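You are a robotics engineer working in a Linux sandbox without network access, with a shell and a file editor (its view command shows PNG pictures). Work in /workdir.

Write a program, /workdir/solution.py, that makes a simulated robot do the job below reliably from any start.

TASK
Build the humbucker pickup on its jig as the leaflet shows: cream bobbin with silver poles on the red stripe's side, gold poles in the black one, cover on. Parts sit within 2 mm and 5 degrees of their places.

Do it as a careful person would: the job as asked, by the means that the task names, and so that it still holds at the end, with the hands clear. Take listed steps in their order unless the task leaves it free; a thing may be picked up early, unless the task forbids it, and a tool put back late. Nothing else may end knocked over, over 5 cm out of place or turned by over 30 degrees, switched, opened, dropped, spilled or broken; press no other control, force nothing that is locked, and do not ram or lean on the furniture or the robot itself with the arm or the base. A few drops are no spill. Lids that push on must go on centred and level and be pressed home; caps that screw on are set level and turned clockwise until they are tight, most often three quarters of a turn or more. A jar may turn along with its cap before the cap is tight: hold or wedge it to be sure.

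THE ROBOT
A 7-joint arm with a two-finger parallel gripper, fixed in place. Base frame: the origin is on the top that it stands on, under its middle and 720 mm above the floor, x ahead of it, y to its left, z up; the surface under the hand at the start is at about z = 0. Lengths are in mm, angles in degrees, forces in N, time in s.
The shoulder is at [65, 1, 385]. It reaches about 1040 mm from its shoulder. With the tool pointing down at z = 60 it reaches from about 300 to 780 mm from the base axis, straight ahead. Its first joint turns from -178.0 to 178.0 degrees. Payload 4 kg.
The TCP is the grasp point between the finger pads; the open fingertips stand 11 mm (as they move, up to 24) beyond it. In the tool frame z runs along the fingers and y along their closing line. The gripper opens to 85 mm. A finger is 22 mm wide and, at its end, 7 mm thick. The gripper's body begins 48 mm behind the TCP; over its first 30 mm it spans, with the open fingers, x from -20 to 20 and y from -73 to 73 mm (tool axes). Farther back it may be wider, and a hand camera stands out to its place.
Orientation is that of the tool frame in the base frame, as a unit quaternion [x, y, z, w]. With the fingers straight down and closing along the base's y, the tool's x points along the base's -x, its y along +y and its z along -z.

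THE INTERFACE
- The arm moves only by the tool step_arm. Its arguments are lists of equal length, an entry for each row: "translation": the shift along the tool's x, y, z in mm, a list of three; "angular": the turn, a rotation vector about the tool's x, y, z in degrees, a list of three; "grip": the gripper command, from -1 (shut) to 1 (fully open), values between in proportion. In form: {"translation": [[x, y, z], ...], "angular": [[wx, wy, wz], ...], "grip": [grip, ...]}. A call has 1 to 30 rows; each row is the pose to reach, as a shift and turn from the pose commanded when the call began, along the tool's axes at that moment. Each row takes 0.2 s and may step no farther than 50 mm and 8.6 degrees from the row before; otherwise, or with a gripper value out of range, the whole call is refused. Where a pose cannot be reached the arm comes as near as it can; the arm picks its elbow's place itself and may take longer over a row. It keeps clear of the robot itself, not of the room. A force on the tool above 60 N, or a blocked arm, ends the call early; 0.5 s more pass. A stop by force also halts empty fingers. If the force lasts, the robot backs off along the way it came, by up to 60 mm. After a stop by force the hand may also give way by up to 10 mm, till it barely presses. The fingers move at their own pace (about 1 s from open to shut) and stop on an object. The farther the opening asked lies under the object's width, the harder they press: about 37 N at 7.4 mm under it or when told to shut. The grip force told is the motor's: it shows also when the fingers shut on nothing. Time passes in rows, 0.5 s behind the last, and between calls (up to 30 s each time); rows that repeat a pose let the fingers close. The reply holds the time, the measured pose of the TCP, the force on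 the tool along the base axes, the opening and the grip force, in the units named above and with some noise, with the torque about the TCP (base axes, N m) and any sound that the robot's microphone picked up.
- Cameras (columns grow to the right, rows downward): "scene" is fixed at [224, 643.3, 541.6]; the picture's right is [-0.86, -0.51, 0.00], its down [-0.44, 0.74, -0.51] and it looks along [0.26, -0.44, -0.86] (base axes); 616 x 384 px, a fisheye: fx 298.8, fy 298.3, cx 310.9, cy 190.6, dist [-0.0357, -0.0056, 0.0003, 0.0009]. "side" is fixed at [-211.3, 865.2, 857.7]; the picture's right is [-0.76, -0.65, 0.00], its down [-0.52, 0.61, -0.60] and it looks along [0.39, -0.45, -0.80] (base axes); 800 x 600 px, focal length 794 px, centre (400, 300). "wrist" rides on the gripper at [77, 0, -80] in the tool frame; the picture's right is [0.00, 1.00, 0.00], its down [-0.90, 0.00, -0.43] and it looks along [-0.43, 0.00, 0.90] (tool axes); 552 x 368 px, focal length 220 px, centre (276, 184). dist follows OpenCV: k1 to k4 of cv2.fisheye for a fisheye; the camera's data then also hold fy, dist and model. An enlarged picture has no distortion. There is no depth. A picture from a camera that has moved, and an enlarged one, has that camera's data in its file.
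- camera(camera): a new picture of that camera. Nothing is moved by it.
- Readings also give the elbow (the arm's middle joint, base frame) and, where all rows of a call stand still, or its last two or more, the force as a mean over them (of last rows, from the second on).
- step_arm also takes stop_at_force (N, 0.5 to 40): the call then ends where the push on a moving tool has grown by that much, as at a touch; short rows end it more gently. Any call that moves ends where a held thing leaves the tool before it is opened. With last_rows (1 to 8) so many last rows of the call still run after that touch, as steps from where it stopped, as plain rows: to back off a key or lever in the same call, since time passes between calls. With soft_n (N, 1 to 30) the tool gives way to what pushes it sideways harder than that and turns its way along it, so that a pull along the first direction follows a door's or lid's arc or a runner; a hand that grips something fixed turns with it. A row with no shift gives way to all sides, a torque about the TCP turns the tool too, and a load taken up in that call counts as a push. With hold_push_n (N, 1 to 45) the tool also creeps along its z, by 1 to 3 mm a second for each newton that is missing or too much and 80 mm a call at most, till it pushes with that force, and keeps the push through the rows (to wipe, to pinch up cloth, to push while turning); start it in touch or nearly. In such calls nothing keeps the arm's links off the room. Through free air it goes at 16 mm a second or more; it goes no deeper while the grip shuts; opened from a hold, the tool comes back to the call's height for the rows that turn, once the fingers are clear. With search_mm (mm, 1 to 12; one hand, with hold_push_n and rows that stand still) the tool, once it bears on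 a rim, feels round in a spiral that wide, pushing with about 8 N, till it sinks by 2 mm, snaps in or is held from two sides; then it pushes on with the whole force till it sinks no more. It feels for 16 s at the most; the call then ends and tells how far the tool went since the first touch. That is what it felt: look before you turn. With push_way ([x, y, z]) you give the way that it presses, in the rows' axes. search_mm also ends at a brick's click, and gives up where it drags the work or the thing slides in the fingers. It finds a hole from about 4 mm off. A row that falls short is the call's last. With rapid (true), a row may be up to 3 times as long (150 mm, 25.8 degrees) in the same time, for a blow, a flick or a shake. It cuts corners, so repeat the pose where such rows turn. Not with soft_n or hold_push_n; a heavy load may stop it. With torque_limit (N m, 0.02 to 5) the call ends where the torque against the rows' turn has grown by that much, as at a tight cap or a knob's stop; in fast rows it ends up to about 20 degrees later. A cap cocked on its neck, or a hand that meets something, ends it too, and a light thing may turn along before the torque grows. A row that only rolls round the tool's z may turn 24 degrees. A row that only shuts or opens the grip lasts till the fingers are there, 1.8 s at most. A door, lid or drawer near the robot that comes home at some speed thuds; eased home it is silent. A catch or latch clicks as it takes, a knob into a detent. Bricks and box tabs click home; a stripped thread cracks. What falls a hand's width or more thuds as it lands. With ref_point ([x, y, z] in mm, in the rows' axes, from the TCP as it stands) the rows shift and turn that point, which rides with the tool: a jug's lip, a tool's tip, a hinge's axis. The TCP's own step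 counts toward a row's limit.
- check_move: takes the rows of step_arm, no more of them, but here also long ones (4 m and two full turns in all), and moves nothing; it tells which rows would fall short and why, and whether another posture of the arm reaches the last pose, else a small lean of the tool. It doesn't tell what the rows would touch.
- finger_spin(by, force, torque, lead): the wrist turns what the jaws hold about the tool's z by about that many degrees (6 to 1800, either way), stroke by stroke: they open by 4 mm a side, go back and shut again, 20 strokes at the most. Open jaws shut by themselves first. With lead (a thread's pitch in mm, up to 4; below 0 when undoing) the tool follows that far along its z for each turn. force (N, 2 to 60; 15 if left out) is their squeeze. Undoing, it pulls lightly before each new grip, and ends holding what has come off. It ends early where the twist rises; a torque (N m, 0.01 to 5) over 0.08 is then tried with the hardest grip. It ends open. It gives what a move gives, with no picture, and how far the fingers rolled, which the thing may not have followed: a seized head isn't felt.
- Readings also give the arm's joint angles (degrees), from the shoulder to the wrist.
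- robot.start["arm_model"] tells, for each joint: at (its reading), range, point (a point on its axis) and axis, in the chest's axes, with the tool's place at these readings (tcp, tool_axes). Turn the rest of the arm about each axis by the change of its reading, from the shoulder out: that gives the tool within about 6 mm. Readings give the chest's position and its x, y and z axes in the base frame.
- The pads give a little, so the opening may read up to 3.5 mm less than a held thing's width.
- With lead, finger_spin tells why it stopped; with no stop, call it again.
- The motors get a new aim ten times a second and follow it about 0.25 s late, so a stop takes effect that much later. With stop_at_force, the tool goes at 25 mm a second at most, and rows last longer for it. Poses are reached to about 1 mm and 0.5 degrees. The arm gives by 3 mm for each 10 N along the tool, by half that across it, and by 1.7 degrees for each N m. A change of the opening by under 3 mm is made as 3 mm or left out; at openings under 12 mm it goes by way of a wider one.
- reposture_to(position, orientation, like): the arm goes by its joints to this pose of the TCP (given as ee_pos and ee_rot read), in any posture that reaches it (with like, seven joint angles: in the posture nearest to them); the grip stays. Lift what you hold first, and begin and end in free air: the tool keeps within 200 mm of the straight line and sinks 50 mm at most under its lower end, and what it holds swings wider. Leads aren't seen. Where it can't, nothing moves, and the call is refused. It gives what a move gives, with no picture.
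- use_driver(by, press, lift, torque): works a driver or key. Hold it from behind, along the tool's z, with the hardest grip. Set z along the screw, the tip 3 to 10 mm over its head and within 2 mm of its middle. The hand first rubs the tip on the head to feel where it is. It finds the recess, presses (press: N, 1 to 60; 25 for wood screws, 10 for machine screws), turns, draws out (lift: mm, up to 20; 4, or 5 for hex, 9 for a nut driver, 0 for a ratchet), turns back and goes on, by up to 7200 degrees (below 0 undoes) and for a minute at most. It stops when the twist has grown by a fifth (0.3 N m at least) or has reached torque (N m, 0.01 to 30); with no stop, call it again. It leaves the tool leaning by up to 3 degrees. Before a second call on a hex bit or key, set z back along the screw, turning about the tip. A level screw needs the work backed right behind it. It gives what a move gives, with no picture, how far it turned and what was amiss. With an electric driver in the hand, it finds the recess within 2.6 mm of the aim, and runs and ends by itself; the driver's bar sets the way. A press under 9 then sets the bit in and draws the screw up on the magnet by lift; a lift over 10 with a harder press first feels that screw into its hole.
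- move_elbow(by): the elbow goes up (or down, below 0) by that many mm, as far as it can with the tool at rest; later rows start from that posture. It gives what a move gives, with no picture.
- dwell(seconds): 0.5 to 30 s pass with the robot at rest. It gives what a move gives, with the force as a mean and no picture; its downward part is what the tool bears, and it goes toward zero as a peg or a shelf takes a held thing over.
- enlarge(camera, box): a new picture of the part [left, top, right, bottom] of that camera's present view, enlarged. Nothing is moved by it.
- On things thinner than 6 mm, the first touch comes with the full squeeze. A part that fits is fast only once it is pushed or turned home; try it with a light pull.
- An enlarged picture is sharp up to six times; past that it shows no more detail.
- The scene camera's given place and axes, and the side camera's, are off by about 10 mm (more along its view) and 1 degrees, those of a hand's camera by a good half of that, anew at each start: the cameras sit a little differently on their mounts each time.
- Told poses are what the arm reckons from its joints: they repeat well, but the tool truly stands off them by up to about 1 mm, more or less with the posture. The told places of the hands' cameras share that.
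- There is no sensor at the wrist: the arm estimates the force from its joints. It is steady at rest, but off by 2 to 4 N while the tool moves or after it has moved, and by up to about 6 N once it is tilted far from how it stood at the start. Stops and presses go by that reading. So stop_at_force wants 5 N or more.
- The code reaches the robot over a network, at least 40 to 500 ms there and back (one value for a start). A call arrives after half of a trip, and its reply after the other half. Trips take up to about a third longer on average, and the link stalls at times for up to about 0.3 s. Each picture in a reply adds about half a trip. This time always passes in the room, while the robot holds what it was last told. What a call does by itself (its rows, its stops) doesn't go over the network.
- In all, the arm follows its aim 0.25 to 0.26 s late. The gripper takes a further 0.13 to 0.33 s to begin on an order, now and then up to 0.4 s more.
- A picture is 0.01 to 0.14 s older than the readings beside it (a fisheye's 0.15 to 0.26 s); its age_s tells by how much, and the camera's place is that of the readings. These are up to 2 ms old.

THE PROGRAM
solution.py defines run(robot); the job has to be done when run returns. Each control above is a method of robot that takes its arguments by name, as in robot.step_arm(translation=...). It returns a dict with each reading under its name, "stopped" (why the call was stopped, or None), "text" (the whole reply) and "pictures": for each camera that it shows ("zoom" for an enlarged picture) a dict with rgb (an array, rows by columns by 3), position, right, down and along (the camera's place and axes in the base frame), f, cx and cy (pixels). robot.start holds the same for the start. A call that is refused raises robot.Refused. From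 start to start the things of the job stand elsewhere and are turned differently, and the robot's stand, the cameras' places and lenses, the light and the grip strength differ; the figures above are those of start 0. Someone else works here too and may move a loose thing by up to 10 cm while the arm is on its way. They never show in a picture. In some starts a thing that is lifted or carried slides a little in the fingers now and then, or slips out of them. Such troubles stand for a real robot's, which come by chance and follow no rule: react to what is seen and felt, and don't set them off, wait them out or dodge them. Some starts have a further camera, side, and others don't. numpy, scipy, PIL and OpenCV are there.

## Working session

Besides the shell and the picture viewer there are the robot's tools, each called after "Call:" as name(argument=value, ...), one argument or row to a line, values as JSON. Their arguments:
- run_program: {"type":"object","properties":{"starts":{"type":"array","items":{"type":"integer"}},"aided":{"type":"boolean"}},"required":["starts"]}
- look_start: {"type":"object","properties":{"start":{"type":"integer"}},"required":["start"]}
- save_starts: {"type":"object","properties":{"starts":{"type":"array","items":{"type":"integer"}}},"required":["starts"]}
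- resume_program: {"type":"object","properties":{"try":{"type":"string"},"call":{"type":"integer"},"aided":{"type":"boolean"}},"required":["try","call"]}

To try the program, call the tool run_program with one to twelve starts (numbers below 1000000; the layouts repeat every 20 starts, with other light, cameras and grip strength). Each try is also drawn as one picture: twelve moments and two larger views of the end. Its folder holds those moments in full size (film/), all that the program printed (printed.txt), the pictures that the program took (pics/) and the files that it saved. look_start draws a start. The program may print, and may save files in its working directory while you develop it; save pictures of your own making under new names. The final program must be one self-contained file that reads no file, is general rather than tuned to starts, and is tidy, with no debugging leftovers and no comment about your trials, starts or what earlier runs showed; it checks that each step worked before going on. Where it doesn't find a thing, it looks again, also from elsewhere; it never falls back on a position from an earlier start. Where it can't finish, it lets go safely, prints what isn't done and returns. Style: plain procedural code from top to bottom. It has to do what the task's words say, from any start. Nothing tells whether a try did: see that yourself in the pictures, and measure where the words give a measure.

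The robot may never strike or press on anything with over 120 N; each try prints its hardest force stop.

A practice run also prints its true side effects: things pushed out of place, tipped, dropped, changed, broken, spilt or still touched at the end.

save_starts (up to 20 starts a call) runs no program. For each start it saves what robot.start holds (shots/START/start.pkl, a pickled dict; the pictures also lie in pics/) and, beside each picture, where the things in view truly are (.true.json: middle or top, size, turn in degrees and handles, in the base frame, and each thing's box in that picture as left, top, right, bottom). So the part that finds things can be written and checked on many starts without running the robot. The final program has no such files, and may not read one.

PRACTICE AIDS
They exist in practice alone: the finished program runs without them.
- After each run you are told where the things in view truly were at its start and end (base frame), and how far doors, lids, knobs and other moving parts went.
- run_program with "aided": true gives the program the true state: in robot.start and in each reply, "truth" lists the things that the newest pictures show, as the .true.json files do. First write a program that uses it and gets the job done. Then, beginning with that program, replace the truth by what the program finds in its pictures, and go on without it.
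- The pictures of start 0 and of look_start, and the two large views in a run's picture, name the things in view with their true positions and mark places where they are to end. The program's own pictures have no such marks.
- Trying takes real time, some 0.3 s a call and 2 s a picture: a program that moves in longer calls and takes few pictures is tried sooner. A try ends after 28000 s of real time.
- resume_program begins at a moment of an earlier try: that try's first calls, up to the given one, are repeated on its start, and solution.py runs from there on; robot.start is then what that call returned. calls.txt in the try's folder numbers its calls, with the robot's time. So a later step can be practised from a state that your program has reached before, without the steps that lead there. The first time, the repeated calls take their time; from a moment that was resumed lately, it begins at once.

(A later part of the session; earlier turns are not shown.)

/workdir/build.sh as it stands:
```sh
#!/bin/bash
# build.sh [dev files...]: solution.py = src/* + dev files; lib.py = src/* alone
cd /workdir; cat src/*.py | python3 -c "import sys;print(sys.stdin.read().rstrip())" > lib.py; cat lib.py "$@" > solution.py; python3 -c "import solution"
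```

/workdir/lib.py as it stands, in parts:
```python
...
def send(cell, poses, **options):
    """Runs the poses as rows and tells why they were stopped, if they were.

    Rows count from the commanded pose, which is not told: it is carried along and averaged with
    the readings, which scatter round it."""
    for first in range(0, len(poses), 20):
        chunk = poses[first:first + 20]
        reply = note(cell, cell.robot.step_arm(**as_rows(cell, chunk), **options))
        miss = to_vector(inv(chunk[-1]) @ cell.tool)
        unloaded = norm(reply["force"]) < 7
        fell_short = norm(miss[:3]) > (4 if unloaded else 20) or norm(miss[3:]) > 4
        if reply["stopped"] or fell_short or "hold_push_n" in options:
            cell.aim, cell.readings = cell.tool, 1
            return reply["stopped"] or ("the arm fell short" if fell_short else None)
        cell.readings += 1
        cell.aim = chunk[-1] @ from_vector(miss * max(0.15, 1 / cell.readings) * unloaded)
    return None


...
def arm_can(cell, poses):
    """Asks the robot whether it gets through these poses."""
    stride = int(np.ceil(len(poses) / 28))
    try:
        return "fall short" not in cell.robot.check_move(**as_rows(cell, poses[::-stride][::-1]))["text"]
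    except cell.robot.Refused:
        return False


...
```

```bash
cd /workdir && ./build.sh && cp solution.py good_036.py && diff good_035.py solution.py; awk 'length>120' solution.py | wc -l
```

```text
211a212,214
>     if shape == "pole foot":
>         bearing = np.degrees(np.arctan2(eye[1], eye[0]))
>         return arc(0, 0, 0.5 - SIZE["pole"][2], POLE_RADIUS - 0.15, 16, bearing - 55, bearing + 55)
1641c1644,1648
<     pose, quality = best_fit(part.shape, guesses, [view], (2, 0.6, 1, 1, 2, 0.7), (2.5, 1.5, 1, 0.7, 0.5, 0.4), pads)
---
>     search = [view], (2, 0.6, 1, 1, 2, 0.7), (2.5, 1.5, 1, 0.7, 0.5, 0.4), pads
>     # The fingers are centred on the part, which places them in the picture better than the calibration does.
>     rough = inv(cell.tool) @ fit(part.shape, guesses[0], *search)[0]
>     view.tool = cell.tool @ shift(y=middle_of(part.shape, rough)[1])
>     pose, quality = best_fit(part.shape, guesses, *search)
1646c1653,1654
<     return True
---
>     # A pole's top looks much the same at any swing, so its foot has to bear the fit out.
>     return part.shape != "pole" or support("pole foot", pose, [view]) > 0.2
0
```

Call:
run_program(
  starts=[830,839],
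)

```text
start 830: the program ran to its end; ended at 529 s after 361 calls; force stops 0; side effects: none; picture: runs/037_start830/film.png
truly, at the start (base frame, mm): brass baseplate middle [255.0, -130.0, 25.0], turned 180.0 degrees; wound cream bobbin middle [255.0, -195.0, 16.0], turned 180.0 degrees; wound black bobbin middle [255.0, -255.0, 16.0], turned 180.0 degrees; silver pole piece middle [654.0, -30.0, 10.0], turned -16.0 degrees; silver pole piece middle [689.0, -266.0, 10.0], turned 177.0 degrees; silver pole piece middle [477.0, -79.0, 10.0], turned -98.0 degrees; silver pole piece middle [559.0, -93.0, 19.0], turned -113.0 degrees; gold pole piece middle [649.0, -159.0, 23.0], turned 180.0 degrees; gold pole piece middle [602.0, -202.0, 19.0], turned 168.0 degrees; gold pole piece middle [380.0, -80.0, 10.0], turned -151.0 degrees; gold pole piece middle [341.0, -54.0, 10.0], turned 93.0 degrees; black pickup cover middle [618.0, -285.0, 17.0], turned 36.0 degrees; pickup jig middle [420.0, -180.0, 24.0], turned 180.0 degrees; pickup parts board middle [420.0, -190.0, 9.0], turned 180.0 degrees; pickup leaflet middle [380.0, -457.0, 133.0], turned -177.0 degrees
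truly, at the end (base frame, mm): brass baseplate middle [419.0, -180.0, 36.0], turned 180.0 degrees; wound cream bobbin middle [419.0, -169.0, 39.0], turned 179.0 degrees; wound black bobbin middle [419.0, -191.0, 39.0], turned 180.0 degrees; silver pole piece middle [448.0, -169.0, 42.0], turned 59.0 degrees; silver pole piece middle [429.0, -169.0, 42.0], turned 173.0 degrees; silver pole piece middle [391.0, -168.0, 42.0], turned -103.0 degrees; silver pole piece middle [409.0, -169.0, 42.0], turned -138.0 degrees; gold pole piece middle [428.0, -191.0, 42.0], turned 165.0 degrees; gold pole piece middle [410.0, -191.0, 42.0], turned 163.0 degrees; gold pole piece middle [448.0, -191.0, 42.0], turned -61.0 degrees; gold pole piece middle [390.0, -190.0, 42.0], turned 70.0 degrees; black pickup cover middle [420.0, -180.0, 41.0], turned 0.0 degrees; pickup jig middle [420.0, -180.0, 24.0], turned 180.0 degrees; pickup parts board middle [420.0, -190.0, 9.0], turned 180.0 degrees; pickup leaflet middle [380.0, -457.0, 133.0], turned -177.0 degrees; blue flannel middle [-1.0, -330.0, 17.0], its own corners [[72.0, -300.0, 1.0], [-28.0, -256.0, 2.0], [-97.0, -353.0, 7.0], [79.0, -404.0, 3.0]], 30% lying open
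The pickup is built.

start 839: the program ran to its end; ended at 598 s after 403 calls; force stops 0; side effects: none; picture: runs/037_start839/film.png
truly, at the start (base frame, mm): brass baseplate middle [53.0, -237.0, 25.0], turned 135.0 degrees; wound cream bobbin middle [7.0, -283.0, 16.0], turned 135.0 degrees; wound black bobbin middle [-93.0, -322.0, 15.0], turned 163.0 degrees; silver pole piece middle [412.0, -440.0, 10.0], turned 151.0 degrees; silver pole piece middle [269.0, -531.0, 19.0], turned 111.0 degrees; silver pole piece middle [234.0, -336.0, 10.0], turned 9.0 degrees; silver pole piece middle [156.0, -267.0, 5.0], turned -41.0 degrees; gold pole piece middle [216.0, -540.0, 19.0], turned 70.0 degrees; gold pole piece middle [278.0, -607.0, 19.0], turned -94.0 degrees; gold pole piece middle [177.0, -238.0, 10.0], turned 96.0 degrees; gold pole piece middle [253.0, -366.0, 10.0], turned 93.0 degrees; black pickup cover middle [30.0, -439.0, 17.0], turned 160.0 degrees; pickup leaflet middle [-76.0, -562.0, 133.0], turned 133.0 degrees; pickup jig middle [134.0, -389.0, 24.0], turned 135.0 degrees; pickup parts board middle [127.0, -396.0, 9.0], turned 135.0 degrees
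truly, at the end (base frame, mm): brass baseplate middle [134.0, -389.0, 36.0], turned 135.0 degrees; wound cream bobbin middle [142.0, -381.0, 39.0], turned 135.0 degrees; wound black bobbin middle [126.0, -396.0, 39.0], turned 135.0 degrees; silver pole piece middle [162.0, -401.0, 42.0], turned -150.0 degrees; silver pole piece middle [135.0, -374.0, 42.0], turned 86.0 degrees; silver pole piece middle [148.0, -388.0, 42.0], turned 3.0 degrees; silver pole piece middle [121.0, -360.0, 42.0], turned 91.0 degrees; gold pole piece middle [133.0, -403.0, 42.0], turned 64.0 degrees; gold pole piece middle [106.0, -376.0, 42.0], turned -116.0 degrees; gold pole piece middle [146.0, -417.0, 42.0], turned 176.0 degrees; gold pole piece middle [120.0, -390.0, 42.0], turned 82.0 degrees; black pickup cover middle [135.0, -388.0, 41.0], turned 135.0 degrees; pickup jig middle [134.0, -389.0, 24.0], turned 135.0 degrees; pickup parts board middle [127.0, -396.0, 9.0], turned 135.0 degrees; pickup leaflet middle [-76.0, -562.0, 133.0], turned 133.0 degrees; blue flannel middle [-269.0, -197.0, 17.0], its own corners [[-197.0, -228.0, 1.0], [-237.0, -126.0, 2.0], [-354.0, -145.0, 7.0], [-265.0, -306.0, 3.0]], 30% lying open
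The pickup is built.
```

Call:
run_program(
  starts=[903,906,909,911,912,915,916,918,922,925,933,939],
)

```text
start 903: the program ran to its end; ended at 595 s after 381 calls; force stops 0; side effects: none; picture: runs/038_start903/film.png
truly, at the start (base frame, mm): brass baseplate middle [80.0, 255.0, 25.0], turned -90.0 degrees; wound cream bobbin middle [165.0, 226.0, 16.0], turned 31.0 degrees; wound black bobbin middle [225.0, 487.0, 16.0], turned 93.0 degrees; silver pole piece middle [67.0, 649.0, 23.0], turned -90.0 degrees; silver pole piece middle [138.0, 645.0, 19.0], turned 169.0 degrees; silver pole piece middle [117.0, 515.0, 19.0], turned 119.0 degrees; silver pole piece middle [60.0, 408.0, 19.0], turned -40.0 degrees; gold pole piece middle [156.0, 529.0, 19.0], turned 75.0 degrees; gold pole piece middle [67.0, 613.0, 23.0], turned -90.0 degrees; gold pole piece middle [58.0, 499.0, 19.0], turned -61.0 degrees; gold pole piece middle [-16.0, 328.0, 10.0], turned -81.0 degrees; black pickup cover middle [195.0, 595.0, 17.0], turned -90.0 degrees; pickup leaflet middle [376.0, 362.0, 133.0], turned -93.0 degrees; pickup jig middle [130.0, 420.0, 24.0], turned -90.0 degrees; pickup parts board middle [140.0, 420.0, 9.0], turned -90.0 degrees
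truly, at the end (base frame, mm): brass baseplate middle [130.0, 419.0, 36.0], turned -90.0 degrees; wound cream bobbin middle [119.0, 419.0, 39.0], turned 91.0 degrees; wound black bobbin middle [140.0, 419.0, 39.0], turned 90.0 degrees; silver pole piece middle [119.0, 429.0, 42.0], turned -90.0 degrees; silver pole piece middle [118.0, 447.0, 42.0], turned -102.0 degrees; silver pole piece middle [119.0, 391.0, 42.0], turned 116.0 degrees; silver pole piece middle [119.0, 409.0, 42.0], turned -49.0 degrees; gold pole piece middle [140.0, 390.0, 42.0], turned 75.0 degrees; gold pole piece middle [141.0, 429.0, 42.0], turned -105.0 degrees; gold pole piece middle [140.0, 410.0, 42.0], turned -75.0 degrees; gold pole piece middle [141.0, 448.0, 42.0], turned -15.0 degrees; black pickup cover middle [130.0, 420.0, 41.0], turned -90.0 degrees; pickup jig middle [130.0, 420.0, 24.0], turned -90.0 degrees; pickup parts board middle [140.0, 420.0, 9.0], turned -90.0 degrees; pickup leaflet middle [376.0, 362.0, 133.0], turned -93.0 degrees; blue flannel middle [280.0, -1.0, 17.0], its own corners [[250.0, 72.0, 1.0], [206.0, -28.0, 2.0], [303.0, -97.0, 7.0], [354.0, 79.0, 3.0]], 30% lying open
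Trying again: a move was stopped: stopped in row 6: the held thing left the tool; the commanded pose is now the measured one.
The pickup is built.

start 906: the program ran to its end; ended at 665 s after 387 calls; force stops 0; side effects: none; picture: runs/038_start906/film.png
truly, at the start (base frame, mm): brass baseplate middle [305.0, -130.0, 25.0], turned -180.0 degrees; wound cream bobbin middle [305.0, -195.0, 16.0], turned -180.0 degrees; wound black bobbin middle [308.0, -275.0, 16.0], turned -33.0 degrees; silver pole piece middle [699.0, -117.0, 23.0], turned -180.0 degrees; silver pole piece middle [704.0, -241.0, 19.0], turned 41.0 degrees; silver pole piece middle [524.0, -96.0, 19.0], turned 83.0 degrees; silver pole piece middle [576.0, -185.0, 19.0], turned -67.0 degrees; gold pole piece middle [725.0, -269.0, 19.0], turned -90.0 degrees; gold pole piece middle [640.0, -95.0, 19.0], turned 49.0 degrees; gold pole piece middle [405.0, -99.0, 19.0], turned -76.0 degrees; gold pole piece middle [556.0, -109.0, 19.0], turned -14.0 degrees; black pickup cover middle [616.0, -295.0, 16.0], turned -171.0 degrees; pickup jig middle [470.0, -180.0, 24.0], turned 180.0 degrees; pickup parts board middle [470.0, -190.0, 9.0], turned 180.0 degrees
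truly, at the end (base frame, mm): brass baseplate middle [470.0, -180.0, 36.0], turned 180.0 degrees; wound cream bobbin middle [469.0, -169.0, 39.0], turned 179.0 degrees; wound black bobbin middle [470.0, -191.0, 39.0], turned 0.0 degrees; silver pole piece middle [479.0, -169.0, 42.0], turned 165.0 degrees; silver pole piece middle [498.0, -169.0, 42.0], turned 140.0 degrees; silver pole piece middle [460.0, -169.0, 42.0], turned 78.0 degrees; silver pole piece middle [441.0, -169.0, 42.0], turned -75.0 degrees; gold pole piece middle [441.0, -190.0, 42.0], turned -91.0 degrees; gold pole piece middle [460.0, -190.0, 42.0], turned 39.0 degrees; gold pole piece middle [498.0, -190.0, 42.0], turned 15.0 degrees; gold pole piece middle [479.0, -191.0, 42.0], turned -27.0 degrees; black pickup cover middle [470.0, -180.0, 41.0], turned -180.0 degrees; pickup jig middle [470.0, -180.0, 24.0], turned 180.0 degrees; pickup parts board middle [470.0, -190.0, 9.0], turned 180.0 degrees; pickup leaflet middle [470.0, -440.0, 133.0], turned 180.0 degrees; blue flannel middle [49.0, -330.0, 17.0], its own corners [[122.0, -300.0, 1.0], [22.0, -256.0, 2.0], [-47.0, -353.0, 7.0], [129.0, -404.0, 3.0]], 30% lying open
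The pickup is built.

start 909: the program ran to its end; ended at 604 s after 382 calls; force stops 0; side effects: none; picture: runs/038_start909/film.png
truly, at the start (base frame, mm): brass baseplate middle [180.0, 255.0, 25.0], turned -90.0 degrees; wound cream bobbin middle [249.0, 215.0, 16.0], turned 95.0 degrees; wound black bobbin middle [349.0, 197.0, 13.0], turned 103.0 degrees; silver pole piece middle [120.0, 638.0, 10.0], turned 119.0 degrees; silver pole piece middle [209.0, 613.0, 23.0], turned -90.0 degrees; silver pole piece middle [114.0, 265.0, 10.0], turned -151.0 degrees; silver pole piece middle [91.0, 349.0, 10.0], turned -127.0 degrees; gold pole piece middle [236.0, 611.0, 19.0], turned 140.0 degrees; gold pole piece middle [277.0, 559.0, 19.0], turned 74.0 degrees; gold pole piece middle [121.0, 341.0, 10.0], turned 45.0 degrees; gold pole piece middle [119.0, 304.0, 10.0], turned 173.0 degrees; black pickup cover middle [319.0, 644.0, 17.0], turned 33.0 degrees; pickup jig middle [230.0, 420.0, 24.0], turned -90.0 degrees; pickup parts board middle [240.0, 420.0, 9.0], turned -90.0 degrees; pickup leaflet middle [488.0, 368.0, 133.0], turned -91.0 degrees
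truly, at the end (base frame, mm): brass baseplate middle [230.0, 420.0, 36.0], turned -90.0 degrees; wound cream bobbin middle [219.0, 419.0, 39.0], turned 90.0 degrees; wound black bobbin middle [241.0, 419.0, 39.0], turned 90.0 degrees; silver pole piece middle [219.0, 448.0, 42.0], turned -164.0 degrees; silver pole piece middle [219.0, 410.0, 42.0], turned -89.0 degrees; silver pole piece middle [219.0, 429.0, 42.0], turned -154.0 degrees; silver pole piece middle [220.0, 390.0, 42.0], turned -131.0 degrees; gold pole piece middle [242.0, 391.0, 42.0], turned 135.0 degrees; gold pole piece middle [241.0, 428.0, 42.0], turned 75.0 degrees; gold pole piece middle [242.0, 410.0, 42.0], turned 46.0 degrees; gold pole piece middle [241.0, 448.0, 42.0], turned -110.0 degrees; black pickup cover middle [230.0, 419.0, 41.0], turned 90.0 degrees; pickup jig middle [230.0, 420.0, 24.0], turned -90.0 degrees; pickup parts board middle [240.0, 420.0, 9.0], turned -90.0 degrees; pickup leaflet middle [488.0, 368.0, 133.0], turned -91.0 degrees; blue flannel middle [380.0, -1.0, 17.0], its own corners [[350.0, 72.0, 1.0], [306.0, -28.0, 2.0], [403.0, -97.0, 7.0], [454.0, 79.0, 3.0]], 30% lying open
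The pickup is built.

start 911: the program ran to its end; ended at 568 s after 353 calls; force stops 0; side effects: none; picture: runs/038_start911/film.png
truly, at the start (base frame, mm): brass baseplate middle [180.0, 255.0, 25.0], turned -90.0 degrees; wound cream bobbin middle [258.0, 279.0, 16.0], turned -80.0 degrees; wound black bobbin middle [305.0, 255.0, 16.0], turned -90.0 degrees; silver pole piece middle [110.0, 659.0, 10.0], turned -44.0 degrees; silver pole piece middle [241.0, 611.0, 19.0], turned -169.0 degrees; silver pole piece middle [155.0, 393.0, 19.0], turned -58.0 degrees; silver pole piece middle [159.0, 483.0, 19.0], turned 91.0 degrees; gold pole piece middle [130.0, 624.0, 10.0], turned 51.0 degrees; gold pole piece middle [320.0, 690.0, 10.0], turned -157.0 degrees; gold pole piece middle [106.0, 276.0, 10.0], turned -122.0 degrees; gold pole piece middle [209.0, 541.0, 23.0], turned -90.0 degrees; black pickup cover middle [290.0, 564.0, 17.0], turned 82.0 degrees; pickup leaflet middle [488.0, 339.0, 133.0], turned -94.0 degrees; pickup jig middle [230.0, 420.0, 24.0], turned -90.0 degrees; pickup parts board middle [240.0, 420.0, 9.0], turned -90.0 degrees; blue flannel middle [380.0, -1.0, 17.0], its own corners [[350.0, 72.0, 1.0], [306.0, -28.0, 2.0], [403.0, -97.0, 7.0], [454.0, 79.0, 3.0]], 30% lying open
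truly, at the end (base frame, mm): brass baseplate middle [230.0, 420.0, 36.0], turned -90.0 degrees; wound cream bobbin middle [219.0, 420.0, 39.0], turned -90.0 degrees; wound black bobbin middle [241.0, 420.0, 39.0], turned -90.0 degrees; silver pole piece middle [219.0, 391.0, 42.0], turned -55.0 degrees; silver pole piece middle [219.0, 410.0, 42.0], turned -162.0 degrees; silver pole piece middle [219.0, 448.0, 42.0], turned 34.0 degrees; silver pole piece middle [219.0, 429.0, 42.0], turned 72.0 degrees; gold pole piece middle [241.0, 448.0, 42.0], turned 138.0 degrees; gold pole piece middle [241.0, 410.0, 42.0], turned -134.0 degrees; gold pole piece middle [241.0, 429.0, 42.0], turned -134.0 degrees; gold pole piece middle [241.0, 391.0, 42.0], turned -103.0 degrees; black pickup cover middle [230.0, 420.0, 41.0], turned 90.0 degrees; pickup jig middle [230.0, 420.0, 24.0], turned -90.0 degrees; pickup parts board middle [240.0, 420.0, 9.0], turned -90.0 degrees; pickup leaflet middle [488.0, 339.0, 133.0], turned -94.0 degrees; blue flannel middle [380.0, -1.0, 17.0], its own corners [[350.0, 72.0, 1.0], [306.0, -28.0, 2.0], [403.0, -97.0, 7.0], [454.0, 79.0, 3.0]], 30% lying open
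The pickup is built.

start 912: the program ran to its end; ended at 648 s after 399 calls; force stops 0; side effects: none; picture: runs/038_start912/film.png
truly, at the start (base frame, mm): brass baseplate middle [272.0, 159.0, 25.0], turned -135.0 degrees; wound cream bobbin middle [318.0, 113.0, 16.0], turned -135.0 degrees; wound black bobbin middle [339.0, 41.0, 16.0], turned -105.0 degrees; silver pole piece middle [542.0, 447.0, 23.0], turned -135.0 degrees; silver pole piece middle [547.0, 325.0, 19.0], turned -159.0 degrees; silver pole piece middle [256.0, 297.0, 10.0], turned 60.0 degrees; silver pole piece middle [366.0, 282.0, 19.0], turned -92.0 degrees; gold pole piece middle [686.0, 310.0, 5.0], turned -141.0 degrees; gold pole piece middle [516.0, 422.0, 23.0], turned -135.0 degrees; gold pole piece middle [271.0, 241.0, 10.0], turned -20.0 degrees; gold pole piece middle [413.0, 371.0, 10.0], turned -129.0 degrees; black pickup cover middle [584.0, 263.0, 17.0], turned -155.0 degrees; pickup leaflet middle [589.0, 26.0, 133.0], turned -131.0 degrees; pickup jig middle [424.0, 240.0, 24.0], turned -135.0 degrees; pickup parts board middle [431.0, 233.0, 9.0], turned -135.0 degrees
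truly, at the end (base frame, mm): brass baseplate middle [424.0, 241.0, 36.0], turned -135.0 degrees; wound cream bobbin middle [416.0, 249.0, 39.0], turned -135.0 degrees; wound black bobbin middle [432.0, 233.0, 39.0], turned -135.0 degrees; silver pole piece middle [423.0, 256.0, 42.0], turned -135.0 degrees; silver pole piece middle [436.0, 269.0, 42.0], turned -61.0 degrees; silver pole piece middle [396.0, 228.0, 42.0], turned 45.0 degrees; silver pole piece middle [409.0, 242.0, 42.0], turned -111.0 degrees; gold pole piece middle [412.0, 212.0, 42.0], turned 29.0 degrees; gold pole piece middle [439.0, 240.0, 42.0], turned -150.0 degrees; gold pole piece middle [452.0, 253.0, 42.0], turned 64.0 degrees; gold pole piece middle [425.0, 226.0, 42.0], turned -154.0 degrees; black pickup cover middle [424.0, 241.0, 41.0], turned -135.0 degrees; pickup jig middle [424.0, 241.0, 24.0], turned -135.0 degrees; pickup parts board middle [431.0, 233.0, 9.0], turned -135.0 degrees; pickup leaflet middle [589.0, 26.0, 133.0], turned -131.0 degrees
The pickup is built.

start 915: the program ran to its end; ended at 709 s after 451 calls; force stops 0; side effects: none; picture: runs/038_start915/film.png
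truly, at the start (base frame, mm): brass baseplate middle [18.0, -272.0, 25.0], turned 135.0 degrees; wound cream bobbin middle [-127.0, -288.0, 16.0], turned 19.0 degrees; wound black bobbin middle [-76.0, -332.0, 16.0], turned -152.0 degrees; silver pole piece middle [340.0, -490.0, 10.0], turned -90.0 degrees; silver pole piece middle [312.0, -498.0, 9.0], turned -113.0 degrees; silver pole piece middle [122.0, -327.0, 19.0], turned 55.0 degrees; silver pole piece middle [20.0, -338.0, 19.0], turned -103.0 degrees; gold pole piece middle [276.0, -571.0, 23.0], turned 135.0 degrees; gold pole piece middle [244.0, -668.0, 5.0], turned 45.0 degrees; gold pole piece middle [150.0, -247.0, 10.0], turned -10.0 degrees; gold pole piece middle [131.0, -295.0, 10.0], turned 156.0 degrees; black pickup cover middle [76.0, -540.0, 17.0], turned -66.0 degrees; pickup jig middle [99.0, -424.0, 24.0], turned 135.0 degrees; pickup parts board middle [92.0, -431.0, 9.0], turned 135.0 degrees; pickup leaflet middle [-100.0, -602.0, 133.0], turned 139.0 degrees
truly, at the end (base frame, mm): brass baseplate middle [99.0, -424.0, 36.0], turned 135.0 degrees; wound cream bobbin middle [107.0, -417.0, 39.0], turned 135.0 degrees; wound black bobbin middle [92.0, -432.0, 39.0], turned -45.0 degrees; silver pole piece middle [114.0, -424.0, 42.0], turned -107.0 degrees; silver pole piece middle [87.0, -397.0, 42.0], turned -151.0 degrees; silver pole piece middle [128.0, -437.0, 42.0], turned 155.0 degrees; silver pole piece middle [100.0, -410.0, 42.0], turned -92.0 degrees; gold pole piece middle [112.0, -452.0, 42.0], turned -134.0 degrees; gold pole piece middle [71.0, -411.0, 42.0], turned -4.0 degrees; gold pole piece middle [98.0, -438.0, 42.0], turned -35.0 degrees; gold pole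 piece middle [85.0, -425.0, 42.0], turned 153.0 degrees; black pickup cover middle [100.0, -425.0, 41.0], turned -45.0 degrees; pickup jig middle [99.0, -424.0, 24.0], turned 135.0 degrees; pickup parts board middle [92.0, -431.0, 9.0], turned 135.0 degrees; pickup leaflet middle [-100.0, -602.0, 133.0], turned 139.0 degrees; blue flannel middle [-305.0, -233.0, 17.0], its own corners [[-232.0, -264.0, 1.0], [-272.0, -161.0, 2.0], [-389.0, -181.0, 7.0], [-300.0, -342.0, 3.0]], 30% lying open
The pickup is built.

start 916: the program ran to its end; ended at 501 s after 360 calls; force stops 0; side effects: none; picture: runs/038_start916/film.png
truly, at the start (base frame, mm): brass baseplate middle [130.0, 305.0, 25.0], turned -90.0 degrees; wound cream bobbin middle [198.0, 336.0, 16.0], turned -113.0 degrees; wound black bobbin middle [277.0, 468.0, 16.0], turned -60.0 degrees; silver pole piece middle [22.0, 706.0, 10.0], turned -16.0 degrees; silver pole piece middle [201.0, 578.0, 19.0], turned 96.0 degrees; silver pole piece middle [98.0, 404.0, 19.0], turned -74.0 degrees; silver pole piece middle [84.0, 618.0, 10.0], turned 104.0 degrees; gold pole piece middle [190.0, 656.0, 19.0], turned 46.0 degrees; gold pole piece middle [117.0, 663.0, 23.0], turned -90.0 degrees; gold pole piece middle [73.0, 577.0, 10.0], turned 147.0 degrees; gold pole piece middle [91.0, 442.0, 19.0], turned 83.0 degrees; black pickup cover middle [275.0, 625.0, 17.0], turned 43.0 degrees; pickup jig middle [180.0, 470.0, 24.0], turned -90.0 degrees; pickup parts board middle [190.0, 470.0, 9.0], turned -90.0 degrees; pickup leaflet middle [456.0, 446.0, 133.0], turned -89.0 degrees
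truly, at the end (base frame, mm): brass baseplate middle [180.0, 470.0, 36.0], turned -90.0 degrees; wound cream bobbin middle [169.0, 470.0, 39.0], turned -90.0 degrees; wound black bobbin middle [191.0, 470.0, 39.0], turned -90.0 degrees; silver pole piece middle [169.0, 461.0, 42.0], turned -33.0 degrees; silver pole piece middle [169.0, 499.0, 42.0], turned -167.0 degrees; silver pole piece middle [169.0, 480.0, 42.0], turned -76.0 degrees; silver pole piece middle [169.0, 442.0, 42.0], turned -163.0 degrees; gold pole piece middle [191.0, 479.0, 42.0], turned 43.0 degrees; gold pole piece middle [191.0, 460.0, 42.0], turned -105.0 degrees; gold pole piece middle [191.0, 498.0, 42.0], turned -128.0 degrees; gold pole piece middle [190.0, 441.0, 42.0], turned 77.0 degrees; black pickup cover middle [180.0, 470.0, 41.0], turned 90.0 degrees; pickup jig middle [180.0, 470.0, 24.0], turned -90.0 degrees; pickup parts board middle [190.0, 470.0, 9.0], turned -90.0 degrees; pickup leaflet middle [456.0, 446.0, 133.0], turned -89.0 degrees; blue flannel middle [330.0, 49.0, 17.0], its own corners [[300.0, 122.0, 1.0], [256.0, 22.0, 2.0], [353.0, -47.0, 7.0], [404.0, 129.0, 3.0]], 30% lying open
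The pickup is built.

start 918: the program ran to its end; ended at 616 s after 403 calls; force stops 0; side effects: none; picture: runs/038_start918/film.png
truly, at the start (base frame, mm): brass baseplate middle [180.0, 305.0, 25.0], turned -90.0 degrees; wound cream bobbin middle [305.0, 230.0, 16.0], turned -155.0 degrees; wound black bobbin middle [318.0, 320.0, 16.0], turned -3.0 degrees; silver pole piece middle [167.0, 699.0, 23.0], turned -90.0 degrees; silver pole piece middle [244.0, 620.0, 19.0], turned -90.0 degrees; silver pole piece middle [152.0, 430.0, 19.0], turned 60.0 degrees; silver pole piece middle [114.0, 355.0, 10.0], turned 34.0 degrees; gold pole piece middle [209.0, 699.0, 23.0], turned -90.0 degrees; gold pole piece middle [259.0, 591.0, 19.0], turned -128.0 degrees; gold pole piece middle [68.0, 386.0, 10.0], turned -177.0 degrees; gold pole piece middle [129.0, 479.0, 5.0], turned -89.0 degrees; black pickup cover middle [330.0, 585.0, 17.0], turned 2.0 degrees; pickup jig middle [230.0, 470.0, 24.0], turned -90.0 degrees; pickup parts board middle [240.0, 470.0, 9.0], turned -90.0 degrees
truly, at the end (base frame, mm): brass baseplate middle [230.0, 470.0, 36.0], turned -90.0 degrees; wound cream bobbin middle [219.0, 470.0, 39.0], turned -90.0 degrees; wound black bobbin middle [241.0, 470.0, 39.0], turned 89.0 degrees; silver pole piece middle [219.0, 442.0, 42.0], turned -105.0 degrees; silver pole piece middle [219.0, 499.0, 42.0], turned 1.0 degrees; silver pole piece middle [219.0, 461.0, 42.0], turned 61.0 degrees; silver pole piece middle [218.0, 480.0, 42.0], turned 13.0 degrees; gold pole piece middle [241.0, 461.0, 42.0], turned -105.0 degrees; gold pole piece middle [241.0, 499.0, 42.0], turned -12.0 degrees; gold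 pole piece middle [241.0, 480.0, 42.0], turned 162.0 degrees; gold pole piece middle [241.0, 442.0, 42.0], turned 107.0 degrees; black pickup cover middle [230.0, 471.0, 41.0], turned 90.0 degrees; pickup jig middle [230.0, 470.0, 24.0], turned -90.0 degrees; pickup parts board middle [240.0, 470.0, 9.0], turned -90.0 degrees; pickup leaflet middle [490.0, 455.0, 133.0], turned -90.0 degrees
Trying again: a move was stopped: stopped in row 8: the held thing left the tool; the commanded pose is now the measured one.
The pickup is built.

start 922: the program ran to its end; ended at 548 s after 375 calls; force stops 0; side effects: none; picture: runs/038_start922/film.png
truly, at the start (base frame, mm): brass baseplate middle [18.0, -272.0, 25.0], turned 135.0 degrees; wound cream bobbin middle [-28.0, -318.0, 16.0], turned 135.0 degrees; wound black bobbin middle [-126.0, -337.0, 16.0], turned 176.0 degrees; silver pole piece middle [353.0, -496.0, 10.0], turned -163.0 degrees; silver pole piece middle [162.0, -545.0, 19.0], turned 158.0 degrees; silver pole piece middle [250.0, -428.0, 10.0], turned 48.0 degrees; silver pole piece middle [136.0, -314.0, 10.0], turned 113.0 degrees; gold pole piece middle [187.0, -535.0, 19.0], turned -150.0 degrees; gold pole piece middle [308.0, -494.0, 10.0], turned -146.0 degrees; gold pole piece middle [255.0, -491.0, 23.0], turned 135.0 degrees; gold pole piece middle [209.0, -441.0, 19.0], turned -95.0 degrees; black pickup cover middle [218.0, -619.0, 17.0], turned -31.0 degrees; pickup leaflet middle [-54.0, -637.0, 133.0], turned 137.0 degrees; pickup jig middle [99.0, -424.0, 24.0], turned 135.0 degrees; pickup parts board middle [92.0, -431.0, 9.0], turned 135.0 degrees
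truly, at the end (base frame, mm): brass baseplate middle [99.0, -424.0, 36.0], turned 135.0 degrees; wound cream bobbin middle [106.0, -416.0, 39.0], turned 135.0 degrees; wound black bobbin middle [91.0, -431.0, 39.0], turned -45.0 degrees; silver pole piece middle [86.0, -396.0, 42.0], turned 170.0 degrees; silver pole piece middle [126.0, -437.0, 42.0], turned -59.0 degrees; silver pole piece middle [113.0, -423.0, 42.0], turned 27.0 degrees; silver pole piece middle [99.0, -410.0, 42.0], turned -147.0 degrees; gold pole piece middle [84.0, -425.0, 42.0], turned -153.0 degrees; gold pole piece middle [97.0, -438.0, 42.0], turned -68.0 degrees; gold pole piece middle [111.0, -452.0, 42.0], turned -135.0 degrees; gold pole piece middle [71.0, -411.0, 42.0], turned -116.0 degrees; black pickup cover middle [99.0, -424.0, 41.0], turned -45.0 degrees; pickup jig middle [99.0, -424.0, 24.0], turned 135.0 degrees; pickup parts board middle [92.0, -431.0, 9.0], turned 135.0 degrees; pickup leaflet middle [-54.0, -637.0, 133.0], turned 137.0 degrees; blue flannel middle [-305.0, -233.0, 17.0], its own corners [[-232.0, -264.0, 1.0], [-272.0, -161.0, 2.0], [-389.0, -181.0, 7.0], [-300.0, -342.0, 3.0]], 30% lying open
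Trying again: a move was stopped: stopped in row 10: the held thing left the tool; the commanded pose is now the measured one.
The pickup is built.

start 925: the program ran to its end; ended at 671 s after 451 calls; force stops 1, the hardest at 60 N; side effects: none; picture: runs/038_start925/film.png
truly, at the start (base frame, mm): brass baseplate middle [130.0, 305.0, 25.0], turned -90.0 degrees; wound cream bobbin middle [206.0, 245.0, 16.0], turned -98.0 degrees; wound black bobbin middle [303.0, 353.0, 11.0], turned -86.0 degrees; silver pole piece middle [22.0, 703.0, 10.0], turned -174.0 degrees; silver pole piece middle [241.0, 722.0, 19.0], turned -139.0 degrees; silver pole piece middle [186.0, 603.0, 19.0], turned -26.0 degrees; silver pole piece middle [114.0, 427.0, 19.0], turned -41.0 degrees; gold pole piece middle [199.0, 687.0, 19.0], turned 35.0 degrees; gold pole piece middle [64.0, 667.0, 5.0], turned 87.0 degrees; gold pole piece middle [65.0, 595.0, 5.0], turned 91.0 degrees; gold pole piece middle [94.0, 491.0, 19.0], turned 43.0 degrees; black pickup cover middle [271.0, 610.0, 17.0], turned -84.0 degrees; pickup jig middle [180.0, 470.0, 24.0], turned -90.0 degrees; pickup parts board middle [190.0, 470.0, 9.0], turned -90.0 degrees; pickup leaflet middle [450.0, 491.0, 133.0], turned -92.0 degrees
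truly, at the end (base frame, mm): brass baseplate middle [180.0, 470.0, 36.0], turned -90.0 degrees; wound cream bobbin middle [169.0, 469.0, 39.0], turned -90.0 degrees; wound black bobbin middle [191.0, 469.0, 39.0], turned -90.0 degrees; silver pole piece middle [169.0, 498.0, 42.0], turned -107.0 degrees; silver pole piece middle [169.0, 460.0, 42.0], turned -136.0 degrees; silver pole piece middle [168.0, 441.0, 42.0], turned -18.0 degrees; silver pole piece middle [169.0, 479.0, 42.0], turned -46.0 degrees; gold pole piece middle [191.0, 498.0, 42.0], turned 136.0 degrees; gold pole piece middle [192.0, 441.0, 42.0], turned 135.0 degrees; gold pole piece middle [191.0, 460.0, 42.0], turned -105.0 degrees; gold pole piece middle [191.0, 479.0, 42.0], turned 24.0 degrees; black pickup cover middle [180.0, 470.0, 41.0], turned -90.0 degrees; pickup jig middle [180.0, 470.0, 24.0], turned -90.0 degrees; pickup parts board middle [190.0, 470.0, 9.0], turned -90.0 degrees; pickup leaflet middle [450.0, 491.0, 133.0], turned -92.0 degrees; blue flannel middle [330.0, 49.0, 17.0], its own corners [[300.0, 122.0, 1.0], [256.0, 22.0, 2.0], [353.0, -47.0, 7.0], [404.0, 129.0, 3.0]], 30% lying open
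Trying again: the black bobbin is not in the fingers.
The pickup is built.

start 933: the program ran to its end; ended at 620 s after 362 calls; force stops 0; side effects: none; picture: runs/038_start933/film.png
truly, at the start (base frame, mm): brass baseplate middle [645.0, -120.0, 25.0], turned 0.0 degrees; wound cream bobbin middle [707.0, -3.0, 16.0], turned -31.0 degrees; wound black bobbin middle [601.0, 27.0, 16.0], turned -172.0 degrees; silver pole piece middle [257.0, -229.0, 10.0], turned 11.0 degrees; silver pole piece middle [274.0, -54.0, 19.0], turned 23.0 degrees; silver pole piece middle [323.0, -91.0, 23.0], turned 0.0 degrees; silver pole piece middle [631.0, -184.0, 10.0], turned -92.0 degrees; gold pole piece middle [251.0, -91.0, 23.0], turned 0.0 degrees; gold pole piece middle [224.0, 2.0, 19.0], turned -145.0 degrees; gold pole piece middle [392.0, -145.0, 19.0], turned -63.0 degrees; gold pole piece middle [473.0, -137.0, 19.0], turned 177.0 degrees; black pickup cover middle [305.0, -5.0, 17.0], turned 0.0 degrees; pickup jig middle [480.0, -70.0, 24.0], turned 0.0 degrees; pickup parts board middle [480.0, -60.0, 9.0], turned 0.0 degrees
truly, at the end (base frame, mm): brass baseplate middle [480.0, -70.0, 36.0], turned 0.0 degrees; wound cream bobbin middle [479.0, -81.0, 39.0], turned 0.0 degrees; wound black bobbin middle [479.0, -59.0, 39.0], turned -180.0 degrees; silver pole piece middle [489.0, -81.0, 42.0], turned 48.0 degrees; silver pole piece middle [508.0, -81.0, 42.0], turned 12.0 degrees; silver pole piece middle [470.0, -81.0, 42.0], turned -1.0 degrees; silver pole piece middle [451.0, -81.0, 42.0], turned 16.0 degrees; gold pole piece middle [470.0, -59.0, 42.0], turned 15.0 degrees; gold pole piece middle [489.0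, -59.0, 42.0], turned -174.0 degrees; gold pole piece middle [508.0, -59.0, 42.0], turned -43.0 degrees; gold pole piece middle [451.0, -59.0, 42.0], turned -71.0 degrees; black pickup cover middle [480.0, -70.0, 41.0], turned 0.0 degrees; pickup jig middle [480.0, -70.0, 24.0], turned 0.0 degrees; pickup parts board middle [480.0, -60.0, 9.0], turned 0.0 degrees; pickup leaflet middle [548.0, 168.0, 133.0], turned 0.0 degrees
Trying again: the cover is not where it was seen.
The pickup is built.

start 939: the program ran to its end; ended at 717 s after 412 calls; force stops 0; side effects: none; picture: runs/038_start939/film.png
truly, at the start (base frame, mm): brass baseplate middle [53.0, -237.0, 25.0], turned 135.0 degrees; wound cream bobbin middle [7.0, -283.0, 16.0], turned 135.0 degrees; wound black bobbin middle [-93.0, -322.0, 15.0], turned 163.0 degrees; silver pole piece middle [412.0, -440.0, 10.0], turned 151.0 degrees; silver pole piece middle [269.0, -531.0, 19.0], turned 111.0 degrees; silver pole piece middle [234.0, -336.0, 10.0], turned 8.0 degrees; silver pole piece middle [156.0, -267.0, 5.0], turned -41.0 degrees; gold pole piece middle [216.0, -540.0, 19.0], turned 70.0 degrees; gold pole piece middle [278.0, -607.0, 19.0], turned -94.0 degrees; gold pole piece middle [177.0, -238.0, 10.0], turned 96.0 degrees; gold pole piece middle [253.0, -366.0, 10.0], turned 93.0 degrees; black pickup cover middle [30.0, -439.0, 17.0], turned 160.0 degrees; pickup leaflet middle [-76.0, -562.0, 133.0], turned 133.0 degrees; pickup jig middle [134.0, -389.0, 24.0], turned 135.0 degrees; pickup parts board middle [127.0, -396.0, 9.0], turned 135.0 degrees
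truly, at the end (base frame, mm): brass baseplate middle [134.0, -389.0, 36.0], turned 135.0 degrees; wound cream bobbin middle [142.0, -381.0, 39.0], turned 135.0 degrees; wound black bobbin middle [127.0, -397.0, 39.0], turned 135.0 degrees; silver pole piece middle [149.0, -388.0, 42.0], turned 121.0 degrees; silver pole piece middle [162.0, -401.0, 42.0], turned 177.0 degrees; silver pole piece middle [135.0, -375.0, 42.0], turned 2.0 degrees; silver pole piece middle [122.0, -361.0, 42.0], turned 90.0 degrees; gold pole piece middle [106.0, -377.0, 42.0], turned 62.0 degrees; gold pole piece middle [133.0, -403.0, 42.0], turned -87.0 degrees; gold pole piece middle [147.0, -417.0, 42.0], turned 178.0 degrees; gold pole piece middle [120.0, -390.0, 42.0], turned 80.0 degrees; black pickup cover middle [135.0, -389.0, 41.0], turned -45.0 degrees; pickup jig middle [134.0, -389.0, 24.0], turned 135.0 degrees; pickup parts board middle [127.0, -396.0, 9.0], turned 135.0 degrees; pickup leaflet middle [-76.0, -562.0, 133.0], turned 133.0 degrees
The pickup is built.
```

```bash
cd /workdir; python3 t20.py 038; sed -n '120,185p' runs/038_start925/calls.txt | tr '\n' ';' | sed 's/ s / /g; s/step_arm/S/g; s/check_move/c/g'; echo; ls runs/038_start925/pics | grep -v json | sed 's/.png//' | sed -n '28,60p' | tr '\n' ' '; ls runs/038_start925/pics | grep -v "json\|zoom" | tr '\n' ' '
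```

```text
038_start903 q0.94 0.74 cover [-0.0 -0.1] 0.1 yaw 0.1 poles mean [ 0.5 -0.2] [ 0.4 -0.5] worst 0.9
038_start906 q0.93 0.80 cover [-0.4 -0.0] 0.4 yaw 0.4 poles mean [-0.1  0.2] [ 0.1 -0.4] worst 0.6
038_start909 q0.95 0.81 cover [0.3 0.1] 0.3 yaw 0.5 poles mean [0.2 0.1] [0.2 0.4] worst 0.7
038_start911 q0.93 0.75 cover [0.4 0.2] 0.4 yaw 0.3 poles mean [0.7 0.3] [ 0.7 -0.2] worst 0.9
038_start912 q0.96 0.75 cover [-0.1  0.3] 0.3 yaw 0.2 poles mean [ 0.2 -0.3] [0.3 0.2] worst 0.7
038_start915 q0.93 0.76 cover [-1.1  0.3] 1.1 yaw 0.0 poles mean [-0.9  0.2] [-0.5 -0.3] worst 1.0
038_start916 q0.95 0.85 cover [-0.4 -0.0] 0.4 yaw 0.1 poles mean [-0.2  0.1] [ 0.3 -0.3] worst 0.6
038_start918 q0.94 0.77 cover [-0.9  0.6] 1.1 yaw 0.1 poles mean [-0.9 -0.1] [-0.7  0.2] worst 1.1
038_start922 q0.94 0.83 cover [-0.1 -0.2] 0.2 yaw -0.1 poles mean [0.5 0.4] [0.7 0.2] worst 0.8
038_start925 q0.88 0.75 cover [-0.8 -0.1] 0.8 yaw 0.3 poles mean [-0.3 -0.0] [-0.3  0.2] worst 0.8
038_start933 q0.94 0.73 cover [-1.1 -0.3] 1.1 yaw -0.4 poles mean [-1.3 -0.5] [-0.9 -0.2] worst 1.6
038_start939 q0.95 0.84 cover [0.3 0.0] 0.3 yaw 0.4 poles mean [0.6 0.0] [0.6 0.4] worst 0.9
120 161.7 c;121 163.5 S;122 163.5 enlarge;123 171.4 S;124 176.6 c;125 180.8 S;126 182.6 S;127 182.7 enlarge;128 183.7 S;129 186.9 S;130 189.0 S;131 190.4 S;132 192.4 S;133 193.6 S;134 196.2 S;135 196.4 c;136 199.4 S;137 199.4 enlarge;138 199.7 c;139 201.4 S;140 201.5 enlarge;141 209.6 S;142 210.8 c;143 214.8 S;144 216.2 S;145 216.3 enlarge;146 217.3 S;147 220.8 S;148 221.8 S;149 224.3 S;150 225.3 S;151 226.7 S;152 226.8 c;153 230.0 S;154 230.1 enlarge;155 230.2 enlarge;156 231.4 S;157 232.7 S;158 235.1 S;159 236.7 S;160 238.7 S;161 238.8 enlarge;162 239.1 enlarge;163 241.3 S;164 241.5 c;165 245.5 S;166 245.5 enlarge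;167 245.8 c;168 247.6 S;169 247.6 enlarge;170 250.4 S;171 251.7 c;172 255.2 S;173 255.3 enlarge;174 256.4 S;175 259.6 S;176 261.4 S;177 262.4 S;178 263.8 S;179 263.9 c;180 268.5 S;181 268.5 enlarge;182 268.7 enlarge;183 269.9 S;184 271.1 S;185 274.3 S;
100_zoom 104_zoom 110_zoom 119_zoom 120_zoom 128_zoom 129_zoom 133_zoom 137_zoom 140_zoom 143_zoom 150_zoom 161_zoom 165_zoom 171_zoom 181_zoom 182_zoom 189_zoom 190_zoom 194_zoom 197_zoom 202_zoom 211_zoom 212_zoom 218_zoom 219_zoom 224_zoom 232_zoom 233_zoom 240_zoom 241_zoom 245_zoom 255_zoom 000_scene.png 000_side.png 000_wrist.png 
```

```bash
cd /workdir && cmp solution.py good_036.py && echo same && wc -l solution.py && sed -n 118,140p runs/038_start925/calls.txt | cut -c1-400 && cat runs/038_start925/printed.txt && ls runs/038_start925 runs/038_start925/film
```

```text
same
1817 solution.py
118 161.4 s step_arm
119 161.5 s enlarge
120 161.7 s check_move
121 163.5 s step_arm
122 163.5 s enlarge
123 171.4 s step_arm
124 176.6 s check_move
125 180.8 s step_arm
126 182.6 s step_arm
127 182.7 s enlarge
128 183.7 s step_arm
129 186.9 s step_arm
130 189.0 s step_arm
131 190.4 s step_arm
132 192.4 s step_arm
133 193.6 s step_arm
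134 196.2 s step_arm
135 196.4 s check_move
136 199.4 s step_arm
137 199.4 s enlarge
138 199.7 s check_move
139 201.4 s step_arm
140 201.5 s enlarge
Trying again: the black bobbin is not in the fingers.
The pickup is built.
runs/038_start925:
calls.txt
film
film.png
pics
printed.txt
solution.py

runs/038_start925/film:
00_0s.png
01_29s.png
02_52s.png
03_105s.png
04_133s.png
05_171s.png
06_215s.png
07_268s.png
08_334s.png
09_462s.png
10_573s.png
11_671s.png
```

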